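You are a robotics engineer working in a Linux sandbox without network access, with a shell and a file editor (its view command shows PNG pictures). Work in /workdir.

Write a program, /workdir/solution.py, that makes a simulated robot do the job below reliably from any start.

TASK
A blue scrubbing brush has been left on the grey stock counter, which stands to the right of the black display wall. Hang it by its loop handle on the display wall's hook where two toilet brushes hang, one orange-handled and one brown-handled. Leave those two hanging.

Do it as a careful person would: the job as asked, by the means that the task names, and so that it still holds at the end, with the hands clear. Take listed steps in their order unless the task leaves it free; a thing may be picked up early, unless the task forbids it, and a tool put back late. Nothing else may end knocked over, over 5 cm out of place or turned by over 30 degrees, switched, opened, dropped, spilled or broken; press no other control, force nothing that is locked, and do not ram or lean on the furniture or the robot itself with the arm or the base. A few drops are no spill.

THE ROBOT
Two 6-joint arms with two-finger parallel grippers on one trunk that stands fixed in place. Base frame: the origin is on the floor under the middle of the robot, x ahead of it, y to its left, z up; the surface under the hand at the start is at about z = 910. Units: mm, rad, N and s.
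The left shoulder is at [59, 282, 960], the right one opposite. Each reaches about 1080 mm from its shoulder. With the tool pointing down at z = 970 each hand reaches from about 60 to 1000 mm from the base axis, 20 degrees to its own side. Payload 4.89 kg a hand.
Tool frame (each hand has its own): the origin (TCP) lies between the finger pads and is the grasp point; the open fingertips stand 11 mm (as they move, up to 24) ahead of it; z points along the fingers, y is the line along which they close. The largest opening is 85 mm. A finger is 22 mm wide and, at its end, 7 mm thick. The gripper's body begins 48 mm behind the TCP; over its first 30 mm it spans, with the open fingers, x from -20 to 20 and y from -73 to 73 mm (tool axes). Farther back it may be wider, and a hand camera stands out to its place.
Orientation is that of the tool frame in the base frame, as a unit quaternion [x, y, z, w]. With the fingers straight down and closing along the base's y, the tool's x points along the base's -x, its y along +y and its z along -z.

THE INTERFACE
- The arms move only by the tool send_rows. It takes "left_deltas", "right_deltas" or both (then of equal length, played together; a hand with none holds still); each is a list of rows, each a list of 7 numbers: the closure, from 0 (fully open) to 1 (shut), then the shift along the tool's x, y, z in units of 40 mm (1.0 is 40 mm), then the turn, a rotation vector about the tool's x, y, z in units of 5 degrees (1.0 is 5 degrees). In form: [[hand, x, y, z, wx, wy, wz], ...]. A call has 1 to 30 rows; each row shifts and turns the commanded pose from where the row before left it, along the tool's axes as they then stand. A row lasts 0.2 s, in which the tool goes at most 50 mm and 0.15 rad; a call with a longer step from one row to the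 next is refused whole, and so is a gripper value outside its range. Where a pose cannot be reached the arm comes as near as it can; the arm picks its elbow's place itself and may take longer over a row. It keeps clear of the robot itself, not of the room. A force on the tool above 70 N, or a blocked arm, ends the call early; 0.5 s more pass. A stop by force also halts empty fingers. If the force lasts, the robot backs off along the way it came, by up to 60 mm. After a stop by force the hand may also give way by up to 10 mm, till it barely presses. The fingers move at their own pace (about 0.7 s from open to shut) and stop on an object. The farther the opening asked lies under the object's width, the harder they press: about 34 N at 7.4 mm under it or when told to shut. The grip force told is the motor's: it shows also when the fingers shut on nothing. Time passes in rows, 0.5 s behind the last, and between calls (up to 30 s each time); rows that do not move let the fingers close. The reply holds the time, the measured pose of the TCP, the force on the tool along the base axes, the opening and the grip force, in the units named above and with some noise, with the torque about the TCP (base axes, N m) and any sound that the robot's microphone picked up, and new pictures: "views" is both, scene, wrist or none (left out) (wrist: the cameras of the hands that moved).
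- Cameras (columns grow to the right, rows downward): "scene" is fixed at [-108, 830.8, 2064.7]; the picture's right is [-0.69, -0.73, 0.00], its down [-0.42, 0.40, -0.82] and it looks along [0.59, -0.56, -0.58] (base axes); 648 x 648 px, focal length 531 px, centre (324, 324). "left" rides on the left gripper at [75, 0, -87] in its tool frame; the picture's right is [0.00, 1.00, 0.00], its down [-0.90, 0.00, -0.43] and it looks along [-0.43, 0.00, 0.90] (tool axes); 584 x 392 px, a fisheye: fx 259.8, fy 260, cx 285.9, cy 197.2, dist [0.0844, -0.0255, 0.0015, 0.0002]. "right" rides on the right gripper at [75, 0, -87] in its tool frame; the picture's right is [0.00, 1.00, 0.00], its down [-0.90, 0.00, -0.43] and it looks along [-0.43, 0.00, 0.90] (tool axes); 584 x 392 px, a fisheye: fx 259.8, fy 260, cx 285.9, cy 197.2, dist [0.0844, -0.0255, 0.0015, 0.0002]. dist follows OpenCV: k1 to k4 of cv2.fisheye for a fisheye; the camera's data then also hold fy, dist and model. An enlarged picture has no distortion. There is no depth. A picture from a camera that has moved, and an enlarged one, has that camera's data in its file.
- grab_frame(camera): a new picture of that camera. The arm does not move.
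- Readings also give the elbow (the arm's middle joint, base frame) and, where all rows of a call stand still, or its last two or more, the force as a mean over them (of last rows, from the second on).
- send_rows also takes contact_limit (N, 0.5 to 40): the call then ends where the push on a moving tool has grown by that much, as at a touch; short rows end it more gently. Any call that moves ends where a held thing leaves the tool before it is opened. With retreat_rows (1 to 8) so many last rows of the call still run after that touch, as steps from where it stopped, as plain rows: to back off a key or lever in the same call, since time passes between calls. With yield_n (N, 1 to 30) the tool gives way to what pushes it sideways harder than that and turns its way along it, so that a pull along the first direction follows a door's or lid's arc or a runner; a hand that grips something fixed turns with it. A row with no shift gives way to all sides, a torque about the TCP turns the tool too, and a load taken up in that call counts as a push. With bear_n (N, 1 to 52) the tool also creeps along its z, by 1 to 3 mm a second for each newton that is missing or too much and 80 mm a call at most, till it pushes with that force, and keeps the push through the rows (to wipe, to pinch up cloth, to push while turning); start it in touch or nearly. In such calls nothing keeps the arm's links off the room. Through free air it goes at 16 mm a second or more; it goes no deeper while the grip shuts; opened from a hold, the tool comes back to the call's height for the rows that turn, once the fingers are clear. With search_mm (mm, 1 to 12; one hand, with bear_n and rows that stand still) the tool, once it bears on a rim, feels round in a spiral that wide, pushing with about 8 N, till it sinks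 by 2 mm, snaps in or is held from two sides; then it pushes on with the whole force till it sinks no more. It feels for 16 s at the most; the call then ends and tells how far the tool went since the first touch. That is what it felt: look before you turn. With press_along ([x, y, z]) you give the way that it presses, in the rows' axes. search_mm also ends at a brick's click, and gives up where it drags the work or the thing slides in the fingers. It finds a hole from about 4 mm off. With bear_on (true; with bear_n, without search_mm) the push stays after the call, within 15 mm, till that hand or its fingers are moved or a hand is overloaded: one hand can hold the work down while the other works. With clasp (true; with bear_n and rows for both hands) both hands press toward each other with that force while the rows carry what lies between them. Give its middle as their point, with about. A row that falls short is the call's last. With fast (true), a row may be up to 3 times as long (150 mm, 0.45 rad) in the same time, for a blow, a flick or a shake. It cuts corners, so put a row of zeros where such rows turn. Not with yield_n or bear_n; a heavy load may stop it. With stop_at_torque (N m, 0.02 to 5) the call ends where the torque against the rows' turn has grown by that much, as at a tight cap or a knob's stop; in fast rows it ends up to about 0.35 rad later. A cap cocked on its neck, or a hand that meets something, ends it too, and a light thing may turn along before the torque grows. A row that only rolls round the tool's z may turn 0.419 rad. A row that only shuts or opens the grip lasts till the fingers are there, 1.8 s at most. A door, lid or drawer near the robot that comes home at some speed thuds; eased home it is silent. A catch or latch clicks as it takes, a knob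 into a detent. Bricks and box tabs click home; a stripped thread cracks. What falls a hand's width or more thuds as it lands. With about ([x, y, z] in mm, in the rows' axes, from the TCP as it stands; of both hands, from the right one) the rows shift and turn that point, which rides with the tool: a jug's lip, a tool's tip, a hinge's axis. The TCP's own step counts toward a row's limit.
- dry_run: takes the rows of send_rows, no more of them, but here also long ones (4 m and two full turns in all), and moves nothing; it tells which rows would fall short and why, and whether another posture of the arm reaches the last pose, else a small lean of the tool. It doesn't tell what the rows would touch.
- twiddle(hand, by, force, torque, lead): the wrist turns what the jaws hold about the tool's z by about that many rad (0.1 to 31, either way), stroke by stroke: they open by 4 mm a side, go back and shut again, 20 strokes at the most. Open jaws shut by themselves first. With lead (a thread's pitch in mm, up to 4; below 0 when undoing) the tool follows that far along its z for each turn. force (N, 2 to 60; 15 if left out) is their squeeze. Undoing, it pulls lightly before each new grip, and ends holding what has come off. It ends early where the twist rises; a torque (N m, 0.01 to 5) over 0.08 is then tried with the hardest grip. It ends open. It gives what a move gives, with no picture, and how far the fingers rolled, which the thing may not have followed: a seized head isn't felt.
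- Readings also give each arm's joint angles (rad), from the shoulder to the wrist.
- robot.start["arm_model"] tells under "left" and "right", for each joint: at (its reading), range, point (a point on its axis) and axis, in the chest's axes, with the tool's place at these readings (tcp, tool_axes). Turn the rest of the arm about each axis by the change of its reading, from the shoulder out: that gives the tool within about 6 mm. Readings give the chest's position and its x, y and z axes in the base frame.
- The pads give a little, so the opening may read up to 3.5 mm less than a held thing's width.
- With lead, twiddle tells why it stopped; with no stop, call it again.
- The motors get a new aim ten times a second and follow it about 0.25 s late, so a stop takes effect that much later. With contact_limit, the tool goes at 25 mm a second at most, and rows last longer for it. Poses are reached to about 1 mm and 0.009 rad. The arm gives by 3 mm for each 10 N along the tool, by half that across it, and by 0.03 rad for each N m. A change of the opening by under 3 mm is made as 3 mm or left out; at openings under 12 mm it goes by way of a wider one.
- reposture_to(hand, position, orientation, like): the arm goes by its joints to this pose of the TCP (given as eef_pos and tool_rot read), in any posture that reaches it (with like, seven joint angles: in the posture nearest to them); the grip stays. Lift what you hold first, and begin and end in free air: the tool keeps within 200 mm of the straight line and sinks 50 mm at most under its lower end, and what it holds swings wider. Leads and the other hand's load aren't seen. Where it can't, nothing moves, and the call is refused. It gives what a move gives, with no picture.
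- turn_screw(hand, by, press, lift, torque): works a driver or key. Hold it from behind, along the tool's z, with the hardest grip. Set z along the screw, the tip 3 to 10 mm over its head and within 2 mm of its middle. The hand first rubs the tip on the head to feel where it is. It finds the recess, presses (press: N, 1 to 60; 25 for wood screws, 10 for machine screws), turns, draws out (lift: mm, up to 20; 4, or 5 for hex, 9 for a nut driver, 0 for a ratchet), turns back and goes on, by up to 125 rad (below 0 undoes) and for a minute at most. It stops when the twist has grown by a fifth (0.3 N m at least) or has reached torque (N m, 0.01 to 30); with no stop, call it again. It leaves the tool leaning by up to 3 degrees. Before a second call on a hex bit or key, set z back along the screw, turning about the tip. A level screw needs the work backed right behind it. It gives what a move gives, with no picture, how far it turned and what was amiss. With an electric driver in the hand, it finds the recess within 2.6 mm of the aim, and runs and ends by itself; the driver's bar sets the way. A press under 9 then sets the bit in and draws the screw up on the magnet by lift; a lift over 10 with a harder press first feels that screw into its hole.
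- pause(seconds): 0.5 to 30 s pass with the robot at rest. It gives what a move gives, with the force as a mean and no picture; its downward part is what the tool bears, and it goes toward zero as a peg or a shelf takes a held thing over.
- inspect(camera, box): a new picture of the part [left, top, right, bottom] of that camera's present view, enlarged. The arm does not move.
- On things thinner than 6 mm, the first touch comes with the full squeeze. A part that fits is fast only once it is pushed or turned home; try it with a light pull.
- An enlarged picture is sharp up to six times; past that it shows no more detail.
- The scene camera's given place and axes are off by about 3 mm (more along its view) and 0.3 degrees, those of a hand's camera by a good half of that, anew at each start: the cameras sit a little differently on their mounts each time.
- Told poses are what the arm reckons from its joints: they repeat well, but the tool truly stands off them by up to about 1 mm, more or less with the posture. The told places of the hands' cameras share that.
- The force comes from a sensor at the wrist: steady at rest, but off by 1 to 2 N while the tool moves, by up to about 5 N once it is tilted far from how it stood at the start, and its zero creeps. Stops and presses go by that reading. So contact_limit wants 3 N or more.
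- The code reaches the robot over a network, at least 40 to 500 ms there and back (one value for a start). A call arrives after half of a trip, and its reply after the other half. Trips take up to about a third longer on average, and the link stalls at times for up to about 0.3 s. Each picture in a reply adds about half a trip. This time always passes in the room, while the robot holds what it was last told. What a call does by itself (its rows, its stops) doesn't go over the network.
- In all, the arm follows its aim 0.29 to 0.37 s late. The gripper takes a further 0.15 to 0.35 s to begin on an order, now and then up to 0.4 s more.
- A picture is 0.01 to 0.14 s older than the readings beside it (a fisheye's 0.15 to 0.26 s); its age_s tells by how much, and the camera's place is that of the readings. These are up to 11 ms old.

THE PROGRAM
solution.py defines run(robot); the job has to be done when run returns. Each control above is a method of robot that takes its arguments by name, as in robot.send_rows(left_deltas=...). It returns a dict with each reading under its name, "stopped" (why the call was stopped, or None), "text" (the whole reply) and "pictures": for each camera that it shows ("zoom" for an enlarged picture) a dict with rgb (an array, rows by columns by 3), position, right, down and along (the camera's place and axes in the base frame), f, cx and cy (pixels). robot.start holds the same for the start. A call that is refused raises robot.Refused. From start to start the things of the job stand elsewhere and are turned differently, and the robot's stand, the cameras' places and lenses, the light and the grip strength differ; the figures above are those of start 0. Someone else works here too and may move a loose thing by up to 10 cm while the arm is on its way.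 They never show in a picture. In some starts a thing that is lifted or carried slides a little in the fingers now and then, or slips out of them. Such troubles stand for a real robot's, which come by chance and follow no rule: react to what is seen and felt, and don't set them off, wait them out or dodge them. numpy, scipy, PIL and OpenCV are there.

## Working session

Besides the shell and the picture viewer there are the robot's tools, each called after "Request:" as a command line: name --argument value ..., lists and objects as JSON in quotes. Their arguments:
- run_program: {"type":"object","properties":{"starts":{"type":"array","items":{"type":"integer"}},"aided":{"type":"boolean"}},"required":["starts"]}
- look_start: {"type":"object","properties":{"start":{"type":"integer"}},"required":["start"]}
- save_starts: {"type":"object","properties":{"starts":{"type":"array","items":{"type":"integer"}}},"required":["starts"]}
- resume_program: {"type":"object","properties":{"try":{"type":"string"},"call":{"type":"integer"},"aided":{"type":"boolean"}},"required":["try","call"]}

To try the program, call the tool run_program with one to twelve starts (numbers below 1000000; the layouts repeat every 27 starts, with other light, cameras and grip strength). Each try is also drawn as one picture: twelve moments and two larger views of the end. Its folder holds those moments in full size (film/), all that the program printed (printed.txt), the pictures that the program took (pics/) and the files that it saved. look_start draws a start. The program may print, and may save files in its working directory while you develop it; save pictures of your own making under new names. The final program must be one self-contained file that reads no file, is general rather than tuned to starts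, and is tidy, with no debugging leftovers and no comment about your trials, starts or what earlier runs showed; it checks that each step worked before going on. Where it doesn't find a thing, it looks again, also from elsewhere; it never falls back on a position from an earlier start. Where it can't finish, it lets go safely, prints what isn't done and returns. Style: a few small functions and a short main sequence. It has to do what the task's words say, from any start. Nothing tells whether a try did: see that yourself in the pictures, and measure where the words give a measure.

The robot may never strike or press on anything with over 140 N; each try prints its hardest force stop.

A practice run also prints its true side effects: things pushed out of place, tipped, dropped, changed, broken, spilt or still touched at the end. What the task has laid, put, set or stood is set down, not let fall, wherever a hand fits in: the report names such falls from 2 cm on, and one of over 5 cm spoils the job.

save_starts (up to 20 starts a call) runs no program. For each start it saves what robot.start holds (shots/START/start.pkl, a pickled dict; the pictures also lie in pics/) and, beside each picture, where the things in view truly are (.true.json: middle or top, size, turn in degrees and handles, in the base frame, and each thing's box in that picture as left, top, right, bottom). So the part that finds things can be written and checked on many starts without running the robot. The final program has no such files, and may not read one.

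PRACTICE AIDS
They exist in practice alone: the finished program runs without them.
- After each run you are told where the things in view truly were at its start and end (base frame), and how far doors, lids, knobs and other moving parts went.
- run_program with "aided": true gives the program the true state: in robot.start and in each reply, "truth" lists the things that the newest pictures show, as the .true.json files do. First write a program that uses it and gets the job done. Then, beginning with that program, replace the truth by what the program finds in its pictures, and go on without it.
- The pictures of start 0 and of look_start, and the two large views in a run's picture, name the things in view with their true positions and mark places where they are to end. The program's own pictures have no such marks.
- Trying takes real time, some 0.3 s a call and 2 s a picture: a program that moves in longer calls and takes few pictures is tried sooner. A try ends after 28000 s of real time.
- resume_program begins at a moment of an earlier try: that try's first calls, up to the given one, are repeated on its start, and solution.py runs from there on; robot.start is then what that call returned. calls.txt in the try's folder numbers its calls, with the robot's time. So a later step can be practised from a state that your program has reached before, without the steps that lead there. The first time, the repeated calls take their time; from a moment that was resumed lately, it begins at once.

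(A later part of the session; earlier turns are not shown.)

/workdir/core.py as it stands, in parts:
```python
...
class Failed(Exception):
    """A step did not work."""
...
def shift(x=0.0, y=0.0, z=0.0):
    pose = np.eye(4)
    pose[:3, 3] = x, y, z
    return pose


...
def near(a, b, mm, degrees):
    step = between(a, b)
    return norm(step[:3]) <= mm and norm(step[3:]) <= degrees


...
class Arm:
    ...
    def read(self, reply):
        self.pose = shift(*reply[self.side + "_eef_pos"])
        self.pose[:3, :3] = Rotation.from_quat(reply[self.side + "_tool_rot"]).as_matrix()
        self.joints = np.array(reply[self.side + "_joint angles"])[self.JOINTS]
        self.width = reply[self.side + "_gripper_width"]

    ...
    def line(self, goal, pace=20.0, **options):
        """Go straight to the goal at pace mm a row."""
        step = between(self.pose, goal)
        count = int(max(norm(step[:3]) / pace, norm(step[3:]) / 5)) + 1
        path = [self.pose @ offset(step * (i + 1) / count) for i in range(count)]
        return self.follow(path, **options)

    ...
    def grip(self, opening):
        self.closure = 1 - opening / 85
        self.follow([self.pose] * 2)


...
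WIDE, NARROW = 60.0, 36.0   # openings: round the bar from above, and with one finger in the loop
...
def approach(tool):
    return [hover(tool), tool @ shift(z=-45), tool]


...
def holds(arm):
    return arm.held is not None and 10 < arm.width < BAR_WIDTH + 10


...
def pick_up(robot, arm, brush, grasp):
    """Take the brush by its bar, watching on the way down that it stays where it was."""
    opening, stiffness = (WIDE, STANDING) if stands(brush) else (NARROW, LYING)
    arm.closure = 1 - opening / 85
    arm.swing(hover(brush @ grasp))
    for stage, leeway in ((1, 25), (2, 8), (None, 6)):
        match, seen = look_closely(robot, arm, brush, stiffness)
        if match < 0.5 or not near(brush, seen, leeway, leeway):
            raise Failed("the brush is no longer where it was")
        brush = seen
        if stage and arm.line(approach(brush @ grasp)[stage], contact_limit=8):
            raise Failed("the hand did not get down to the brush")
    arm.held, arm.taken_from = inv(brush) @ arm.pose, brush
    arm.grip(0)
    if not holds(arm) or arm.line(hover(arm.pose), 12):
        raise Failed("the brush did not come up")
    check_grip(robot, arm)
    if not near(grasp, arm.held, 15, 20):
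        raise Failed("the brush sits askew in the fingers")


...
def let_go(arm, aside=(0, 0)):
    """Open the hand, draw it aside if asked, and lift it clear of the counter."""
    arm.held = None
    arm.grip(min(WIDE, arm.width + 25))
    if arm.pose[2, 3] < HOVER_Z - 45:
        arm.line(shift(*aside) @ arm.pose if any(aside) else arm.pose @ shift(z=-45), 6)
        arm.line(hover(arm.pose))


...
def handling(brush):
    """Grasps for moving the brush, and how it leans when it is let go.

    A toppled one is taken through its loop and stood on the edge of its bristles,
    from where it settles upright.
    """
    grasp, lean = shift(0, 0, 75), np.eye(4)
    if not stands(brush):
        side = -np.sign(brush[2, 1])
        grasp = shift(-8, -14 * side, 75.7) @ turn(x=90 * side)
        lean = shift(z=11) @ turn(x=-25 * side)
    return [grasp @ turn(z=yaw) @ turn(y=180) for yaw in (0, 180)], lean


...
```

Request:
run_program --starts '[1,7,8,12]' --aided true

```text
start 1: the program ran to its end; ended at 229 s after 102 calls; force stops 0; side effects: none; picture: runs/015_start1/film.png
truly, at the start (base frame, mm): scrubbing brush middle [455.0, -71.0, 952.0], turned -67.0 degrees; brush hook top [657.0, 599.0, 1659.0], turned -90.0 degrees; rubber stamp middle [550.0, -430.0, 949.0], turned -90.0 degrees; tape dispenser middle [720.0, -250.0, 946.0], turned -96.0 degrees; light switch rocker middle [878.0, -150.0, 1243.0], turned to 7.0 degrees (shut -7.0, open 7.0); delivery card middle [380.0, -470.0, 911.0], turned -86.0 degrees; orange-handled curved toilet brush middle [680.0, 596.0, 1440.0], turned -90.0 degrees; ink pad middle [720.0, -470.0, 918.0], turned -90.0 degrees; brown-handled curved toilet brush middle [777.0, 597.0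, 1440.0], turned -90.0 degrees
truly, at the end (base frame, mm): scrubbing brush middle [570.0, 593.0, 1601.0], turned -88.0 degrees; brush hook top [657.0, 599.0, 1659.0], turned -90.0 degrees; brush ticket holder middle [531.0, 607.0, 1754.0], turned to 0.0 degrees (shut 0.0, open 80.0); orange-handled curved toilet brush middle [680.0, 596.0, 1440.0], turned -90.0 degrees; boxed squeegee middle [629.0, 753.0, 1755.0], turned -90.0 degrees; boxed squeegee middle [670.0, 755.0, 1755.0], turned -90.0 degrees; boxed squeegee middle [711.0, 756.0, 1755.0], turned -90.0 degrees; delivery card middle [380.0, -470.0, 911.0], turned -86.0 degrees; rubber stamp middle [550.0, -430.0, 949.0], turned -90.0 degrees; brown-handled curved toilet brush middle [777.0, 597.0, 1440.0], turned -90.0 degrees; boxed squeegee middle [752.0, 756.0, 1755.0], turned -90.0 degrees; boxed squeegee middle [792.0, 758.0, 1754.0], turned -90.0 degrees
truly, parts that move: light switch rocker turns from -7 (shut) to 7 (open) degrees: 7 at the start, 7 to 7 on the way, 7 at the end; top stock counter drawer slides from 0 (shut) to 475 (open) mm: 0 at the start, 0 to 0 on the way, 0 at the end; stapler arm turns from 0 (shut) to 9 (open) degrees: -0 at the start, -0 to -0 on the way, -0 at the end; second stock counter drawer slides from 0 (shut) to 475 (open) mm: 0 at the start, 0 to 0 on the way, 0 at the end; brush ticket holder turns from 0 (shut) to 80 (open) degrees: 0 at the start, 0 to 0 on the way, 0 at the end; squeegee ticket holder turns from 0 (shut) to 120 (open) degrees: 0 at the start, 0 to 0 on the way, 0 at the end; mop ticket holder turns from 0 (shut) to 120 (open) degrees: 0 at the start, 0 to 0 on the way, 0 at the end
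set_down <[455.7 -76.1 935.8] [ 62.   -0.  -67.6]>
The test toppling is over
fit_hook 0.64 <[ 499.   599.1 1656.8] [0. 0. 1.]>
Trouble: the hand did not get down to the brush.
set_down <[ 448.3 -220.6  921. ] [  25.    0. -160.]>
hangs True [69.9  0.7 -0.7]
hangs True [69.1  5.4 -3.1]
The scrubbing brush hangs on the hook.

start 7: the program ran to its end; ended at 647 s after 274 calls; force stops 0; side effects: none; picture: runs/015_start7/film.png
truly, at the start (base frame, mm): scrubbing brush middle [461.0, -93.0, 952.0], turned -27.0 degrees; brush hook top [657.0, 599.0, 1659.0], turned -90.0 degrees; rubber stamp middle [550.0, -430.0, 949.0], turned -90.0 degrees; tape dispenser middle [720.0, -250.0, 946.0], turned -96.0 degrees; light switch rocker middle [878.0, -150.0, 1243.0], turned to 7.0 degrees (shut -7.0, open 7.0); delivery card middle [380.0, -470.0, 911.0], turned -86.0 degrees; orange-handled curved toilet brush middle [680.0, 596.0, 1440.0], turned -90.0 degrees; ink pad middle [720.0, -470.0, 918.0], turned -90.0 degrees; brown-handled curved toilet brush middle [777.0, 597.0, 1440.0], turned -90.0 degrees
truly, at the end (base frame, mm): scrubbing brush middle [572.0, 593.0, 1601.0], turned -91.0 degrees; brush hook top [657.0, 599.0, 1659.0], turned -90.0 degrees; brush ticket holder middle [531.0, 607.0, 1754.0], turned to 0.0 degrees (shut 0.0, open 80.0); orange-handled curved toilet brush middle [680.0, 596.0, 1440.0], turned -90.0 degrees; boxed squeegee middle [629.0, 753.0, 1755.0], turned -90.0 degrees; boxed squeegee middle [670.0, 755.0, 1755.0], turned -90.0 degrees; boxed squeegee middle [711.0, 756.0, 1755.0], turned -90.0 degrees; delivery card middle [380.0, -470.0, 911.0], turned -86.0 degrees; rubber stamp middle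 [550.0, -430.0, 949.0], turned -90.0 degrees; brown-handled curved toilet brush middle [777.0, 597.0, 1440.0], turned -90.0 degrees; boxed squeegee middle [752.0, 756.0, 1755.0], turned -90.0 degrees; squeegee ticket holder middle [440.0, 754.0, 1910.0], turned to 0.0 degrees (shut 0.0, open 120.0); boxed squeegee middle [792.0, 758.0, 1754.0], turned -90.0 degrees
truly, parts that move: light switch rocker turns from -7 (shut) to 7 (open) degrees: 7 at the start, 7 to 7 on the way, 7 at the end; top stock counter drawer slides from 0 (shut) to 475 (open) mm: 0 at the start, 0 to 0 on the way, 0 at the end; stapler arm turns from 0 (shut) to 9 (open) degrees: -0 at the start, -0 to -0 on the way, -0 at the end; second stock counter drawer slides from 0 (shut) to 475 (open) mm: 0 at the start, 0 to 0 on the way, 0 at the end; brush ticket holder turns from 0 (shut) to 80 (open) degrees: 0 at the start, 0 to 0 on the way, 0 at the end; squeegee ticket holder turns from 0 (shut) to 120 (open) degrees: 0 at the start, 0 to 0 on the way, 0 at the end; mop ticket holder turns from 0 (shut) to 120 (open) degrees: 0 at the start, 0 to 0 on the way, 0 at the end
set_down <[458.9 -94.7 936.6] [ 62.   -0.  -26.8]>
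The test toppling is over
fit_hook 0.69 <[ 500.3  597.8 1657.3] [0. 0. 0.]>
Trouble: the hand did not get down to the brush.
Trouble: the hand did not get down to the brush.
Trouble: the hand did not get down to the brush.
Trouble: the hand did not get down to the brush.
Trouble: the hand did not get down to the brush.
Trouble: the hand did not get down to the brush.
Trouble: the brush could not be picked up.
fit_hook 0.71 <[ 500.6  598.3 1657.2] [0. 0. 0.]>
Trouble: the hand did not get down to the brush.
Trouble: the hand did not get down to the brush.
Trouble: the hand did not get down to the brush.
Trouble: the hand did not get down to the brush.
set_down <[ 448.3 -220.7  921. ] [  25.    0. -140.]>
hangs True [70.2  1.   1.7]
hangs True [70.1  1.6  1.3]
The scrubbing brush hangs on the hook.

start 8: the program ran to its end; ended at 215 s after 83 calls; force stops 0; side effects: none; picture: runs/015_start8/film.png
truly, at the start (base frame, mm): scrubbing brush middle [324.0, 26.0, 952.0], turned 12.0 degrees; brush hook top [607.0, 599.0, 1659.0], turned -90.0 degrees; rubber stamp middle [500.0, -430.0, 949.0], turned -90.0 degrees; light switch rocker middle [828.0, -150.0, 1243.0], turned to 7.0 degrees (shut -7.0, open 7.0); tape dispenser middle [670.0, -250.0, 946.0], turned -96.0 degrees; orange-handled curved toilet brush middle [630.0, 596.0, 1440.0], turned -90.0 degrees; ink pad middle [670.0, -470.0, 918.0], turned -90.0 degrees; stapler arm middle [643.0, -31.0, 951.0], turned to -0.0 degrees (shut 0.0, open 9.0); stapler middle [643.0, -30.0, 926.0], turned -78.0 degrees; delivery card middle [330.0, -470.0, 911.0], turned -86.0 degrees; brown-handled curved toilet brush middle [727.0, 597.0, 1440.0], turned -90.0 degrees
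truly, at the end (base frame, mm): scrubbing brush middle [522.0, 594.0, 1601.0], turned -91.0 degrees; brush hook top [607.0, 599.0, 1659.0], turned -90.0 degrees; brush ticket holder middle [481.0, 607.0, 1754.0], turned to 0.0 degrees (shut 0.0, open 80.0); orange-handled curved toilet brush middle [630.0, 596.0, 1440.0], turned -90.0 degrees; boxed squeegee middle [579.0, 753.0, 1755.0], turned -90.0 degrees; boxed squeegee middle [620.0, 755.0, 1755.0], turned -90.0 degrees; rubber stamp middle [500.0, -430.0, 949.0], turned -90.0 degrees; boxed squeegee middle [661.0, 756.0, 1755.0], turned -90.0 degrees; delivery card middle [330.0, -470.0, 911.0], turned -86.0 degrees; brown-handled curved toilet brush middle [727.0, 597.0, 1440.0], turned -90.0 degrees; boxed squeegee middle [702.0, 756.0, 1755.0], turned -90.0 degrees; boxed squeegee middle [742.0, 758.0, 1754.0], turned -90.0 degrees; ink pad middle [670.0, -470.0, 918.0], turned -90.0 degrees
truly, parts that move: light switch rocker turns from -7 (shut) to 7 (open) degrees: 7 at the start, 7 to 7 on the way, 7 at the end; stapler arm turns from 0 (shut) to 9 (open) degrees: -0 at the start, -0 to -0 on the way, -0 at the end; top stock counter drawer slides from 0 (shut) to 475 (open) mm: 0 at the start, 0 to 0 on the way, 0 at the end; second stock counter drawer slides from 0 (shut) to 475 (open) mm: 0 at the start, 0 to 0 on the way, 0 at the end; brush ticket holder turns from 0 (shut) to 80 (open) degrees: 0 at the start, 0 to 0 on the way, 0 at the end; squeegee ticket holder turns from 0 (shut) to 120 (open) degrees: 0 at the start, 0 to 0 on the way, 0 at the end; mop ticket holder turns from 0 (shut) to 120 (open) degrees: 0 at the start, 0 to 0 on the way, 0 at the end
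set_down <[321.3  27.1 935.8] [62.1  0.  12. ]>
The test toppling is over
fit_hook 0.66 <[ 451.3  598.9 1656.9] [0. 0. 0.]>
set_down <[ 448.  -164.9  921. ] [ 25.   0. -40.]>
hangs True [70.3  1.5  0.6]
hangs True [70.2  2.8  0.2]
The scrubbing brush hangs on the hook.

start 12: the program ran to its end; ended at 236 s after 100 calls; force stops 0; side effects: none; picture: runs/015_start12/film.png
truly, at the start (base frame, mm): scrubbing brush middle [360.0, -152.0, 952.0], turned -166.0 degrees; brush hook top [657.0, 649.0, 1659.0], turned -90.0 degrees; rubber stamp middle [550.0, -380.0, 949.0], turned -90.0 degrees; delivery card middle [380.0, -420.0, 911.0], turned -86.0 degrees; tape dispenser middle [720.0, -200.0, 946.0], turned -96.0 degrees; ink pad middle [720.0, -420.0, 918.0], turned -90.0 degrees; light switch rocker middle [878.0, -100.0, 1243.0], turned to 7.0 degrees (shut -7.0, open 7.0); stapler arm middle [730.0, 64.0, 951.0], turned to -0.0 degrees (shut 0.0, open 9.0); orange-handled curved toilet brush middle [680.0, 646.0, 1440.0], turned -90.0 degrees; stapler middle [730.0, 65.0, 926.0], turned -78.0 degrees
truly, at the end (base frame, mm): scrubbing brush middle [573.0, 644.0, 1601.0], turned -89.0 degrees; brush hook top [657.0, 649.0, 1659.0], turned -90.0 degrees; brush ticket holder middle [531.0, 657.0, 1754.0], turned to 0.0 degrees (shut 0.0, open 80.0); orange-handled curved toilet brush middle [680.0, 646.0, 1440.0], turned -90.0 degrees; boxed squeegee middle [629.0, 803.0, 1755.0], turned -90.0 degrees; boxed squeegee middle [670.0, 805.0, 1755.0], turned -90.0 degrees; boxed squeegee middle [711.0, 806.0, 1755.0], turned -90.0 degrees; delivery card middle [380.0, -420.0, 911.0], turned -86.0 degrees; brown-handled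 curved toilet brush middle [777.0, 647.0, 1440.0], turned -90.0 degrees; rubber stamp middle [550.0, -380.0, 949.0], turned -90.0 degrees; boxed squeegee middle [752.0, 806.0, 1755.0], turned -90.0 degrees; boxed squeegee middle [792.0, 808.0, 1754.0], turned -90.0 degrees
truly, parts that move: light switch rocker turns from -7 (shut) to 7 (open) degrees: 7 at the start, 7 to 7 on the way, 7 at the end; stapler arm turns from 0 (shut) to 9 (open) degrees: -0 at the start, -0 to -0 on the way, -0 at the end; top stock counter drawer slides from 0 (shut) to 475 (open) mm: 0 at the start, 0 to 0 on the way, 0 at the end; second stock counter drawer slides from 0 (shut) to 475 (open) mm: 0 at the start, 0 to 0 on the way, 0 at the end; brush ticket holder turns from 0 (shut) to 80 (open) degrees: 0 at the start, 0 to 0 on the way, 0 at the end; squeegee ticket holder turns from 0 (shut) to 120 (open) degrees: 0 at the start, 0 to 0 on the way, 0 at the end; mop ticket holder turns from 0 (shut) to 120 (open) degrees: 0 at the start, 0 to 0 on the way, 0 at the end
set_down <[ 358.2 -153.2  936.8] [  62.    -0.  -165.9]>
The test toppling is over
fit_hook 0.70 <[ 501.2  647.2 1656. ] [0. 0. 1.]>
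set_down <[ 476.7 -136.3  921. ] [ 25.   0. 180.]>
Trouble: the brush is no longer where it was.
hangs True [70.7  0.1  2.8]
hangs True [70.1  2.2  1.9]
The scrubbing brush hangs on the hook.
```

```bash
cd /workdir && grep -B8 -m2 "did not get down" runs/015_start7/log.txt | cut -c1-150; grep -B5 -m1 "did not get down" runs/015_start1/log.txt | cut -c1-150;  for d in 1 7 8 12; do grep -A6 -B1 "set_down.*921" runs/015_start$d/log.txt | cut -c1-110 | sed -n '1p;3,4p'; grep -A12 "set_down.*921" runs/015_start$d/log.txt | grep -m1 truth; done; grep -B1 "did not get down" runs/015_start7/log.txt | grep '#' | cut -c1-80
```

```text
  #38 t=87.2 right n=30 [418.3, -182.4, 1100.7] F [-0.5, -1.3, 0.9] w 36.0 0.1  
  #39 t=88.7 right n=4 [413.8, -173.0, 1095.2] F [-0.8, -1.3, 0.8] w 36.0 0.1  
  truth [439.0, -144.0, 936.0] -27.0 106 [[417.0, -168.0, 926.0]]
look_closely 1.00 <[ 459.3 -106.1  948.4] [106.6  -4.7 -27. ]>
  #41 t=94.4 right n=6 [409.4, -181.3, 983.3] F [-0.6, -0.8, 0.9] w 36.0 0.0  
  truth [439.0, -144.0, 936.0] -27.0 106 [[417.0, -168.0, 926.0]]
look_closely 0.83 <[ 458.6 -106.5  948.2] [107.8  -4.2 -27. ]>
  #43 t=97.7 right n=3 [417.0, -171.9, 939.8] F [-0.8, -1.2, 1.5] w 36.0 0.0 STOP stopped in row 3 (right hand): the force on the tool changed by as m
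Trouble: the hand did not get down to the brush.
--
  #57 t=137.7 right n=30 [419.6, -177.4, 1099.8] F [-0.8, -1.3, 0.7] w 36.0 0.0  
  #58 t=139.2 right n=4 [415.2, -168.1, 1094.8] F [-0.3, -1.1, 0.5] w 36.0 0.1  
  truth [441.0, -139.0, 936.0] -28.0 106 [[419.0, -163.0, 926.0]]
look_closely 1.00 <[ 462.4 -102.3  948.1] [106.2  -4.4 -28.2]>
  #60 t=144.9 right n=6 [410.4, -176.7, 983.1] F [-1.0, -0.8, 0.9] w 36.0 0.1  
  truth [441.0, -139.0, 936.0] -28.0 106 [[419.0, -163.0, 926.0]]
look_closely 0.82 <[ 461.2 -102.2  947.9] [107.5  -3.9 -28. ]>
  #62 t=148.1 right n=3 [418.2, -166.6, 939.9] F [-1.2, -1.3, 1.4] w 36.0 0.2 STOP stopped in row 3 (right hand): the force on the tool changed by as 
Trouble: the hand did not get down to the brush.
look_closely 0.99 <[443.8 -83.4 946.8] [106.9  -4.1 -69.3]>
  #40 t=95.1 left n=6 [355.9, -105.4, 980.2] F [-0.3, 0.6, -0.3] w 36.3 0.1  
  truth [408.0, -96.0, 936.0] -69.0 106 [[375.0, -99.0, 926.0]]
look_closely 0.86 <[443.9 -83.4 946.9] [108.1  -4.2 -69.3]>
  #42 t=98.3 left n=3 [368.3, -104.0, 939.6] F [-0.2, 0.0, 1.0] w 36.3 0.1 STOP stopped in row 3 (left hand): the force on the tool changed by as much
Trouble: the hand did not get down to the brush.
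  #65 t=152.8 right n=13 [447.9, -199.0, 996.3] F [2.2, 1.4, 1.9] w 18.0 40.6 STOP stopped in row 10 (right ha
  #66 t=154.7 right n=2 [447.8, -199.0, 996.4] F [2.0, 0.9, 1.5] w 42.8 0.0  
  #67 t=158.1 right n=13 [473.0, -267.1, 996.1] F [1.7, 1.1, 1.2] w 42.8 0.0  
  truth [438.0, -200.0, 952.0] -155.0 0 [[447.0, -196.0, 985.0]]
  #238 t=573.6 right n=14 [442.2, -202.2, 995.0] F [-3.1, -0.1, 0.3] w 18.0 22.2 STOP stopped in row 11 (right
  #239 t=575.3 right n=2 [442.2, -202.3, 995.1] F [-3.0, -0.4, -0.1] w 43.2 0.0  
  #240 t=578.6 right n=13 [489.8, -259.0, 995.7] F [-3.1, -0.1, -0.3] w 42.8 0.1  
  truth [437.0, -207.0, 952.0] -138.0 0 [[444.0, -201.0, 985.0]]
  #49 t=137.3 left n=15 [429.7, -174.9, 995.3] F [-0.9, 2.7, 0.4] w 17.9 25.6 STOP stopped in row 12 (left han
  #50 t=139.4 left n=2 [429.7, -174.9, 995.3] F [-1.5, 2.7, 0.8] w 42.8 0.0  
  #51 t=143.2 left n=13 [475.3, -117.3, 995.9] F [-1.8, 2.7, -0.5] w 42.8 0.0  
  truth [435.0, -180.0, 952.0] -40.0 0 [[428.0, -174.0, 985.0]]
  #51 t=127.7 right n=14 [486.4, -116.6, 995.1] F [-0.4, 1.5, 0.9] w 17.9 33.4 STOP stopped in row 12 (right h
  #52 t=129.3 right n=2 [486.3, -116.6, 995.1] F [-0.3, 1.5, 0.6] w 42.8 0.1  
  #53 t=132.7 right n=13 [491.2, -190.8, 995.1] F [-1.0, 1.7, 0.4] w 42.8 0.0  
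  truth [476.0, -116.0, 952.0] -178.0 0 [[485.0, -116.0, 985.0]]
  #43 t=97.7 right n=3 [417.0, -171.9, 939.8] F [-0.8, -1.2, 1.5] w 36.0 0.0 STO
  #62 t=148.1 right n=3 [418.2, -166.6, 939.9] F [-1.2, -1.3, 1.4] w 36.0 0.2 ST
  #80 t=193.1 right n=3 [418.6, -161.9, 940.2] F [-0.9, -1.6, 1.6] w 36.0 0.3 ST
  #97 t=233.5 right n=3 [422.6, -156.5, 940.0] F [-0.9, -1.3, 1.3] w 36.0 0.1 ST
  #114 t=273.9 right n=3 [425.3, -153.4, 940.2] F [-1.4, -1.9, 2.1] w 36.0 0.4 S
  #131 t=314.2 right n=3 [428.3, -148.9, 940.2] F [-0.7, -1.6, 1.8] w 36.0 0.0 S
  #161 t=380.2 right n=3 [429.3, -144.3, 940.2] F [-0.8, -1.0, 1.9] w 36.0 0.0 S
  #179 t=425.4 right n=3 [431.8, -139.6, 940.1] F [-0.8, -1.5, 1.7] w 36.0 0.1 S
  #197 t=471.2 right n=3 [432.8, -135.5, 939.9] F [-0.5, -1.5, 1.6] w 36.0 0.0 S
  #214 t=512.1 right n=3 [436.1, -131.0, 939.8] F [-1.0, -1.5, 1.6] w 36.0 0.5 S
```

```bash
cd /workdir && python3 - <<'E'
s=open('core.py').read()
s=s.replace("shift(-8, -14 * side, 75.7)","shift(-8, -17 * side, 75.7)")
s=s.replace('''        if stage and arm.line(approach(brush @ grasp)[stage], contact_limit=8):
            raise Failed("the hand did not get down to the brush")
''','''        if stage:
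            goal = approach(brush @ grasp)[stage]
            if arm.line(goal, contact_limit=6) and not near(arm.pose, goal, 5, 3):
                raise Failed("the hand did not get down to the brush")
''')
s=s.replace('''    arm.held = None
    arm.grip(min(WIDE, arm.width + 25))
''','''    arm.grip(arm.width + 25 if holds(arm) else max(arm.width, NARROW))
    arm.held = None
''')
open('core.py','w').write(s)
E
cat core.py dev/trace.py > solution.py
```

```text
(no output)
```

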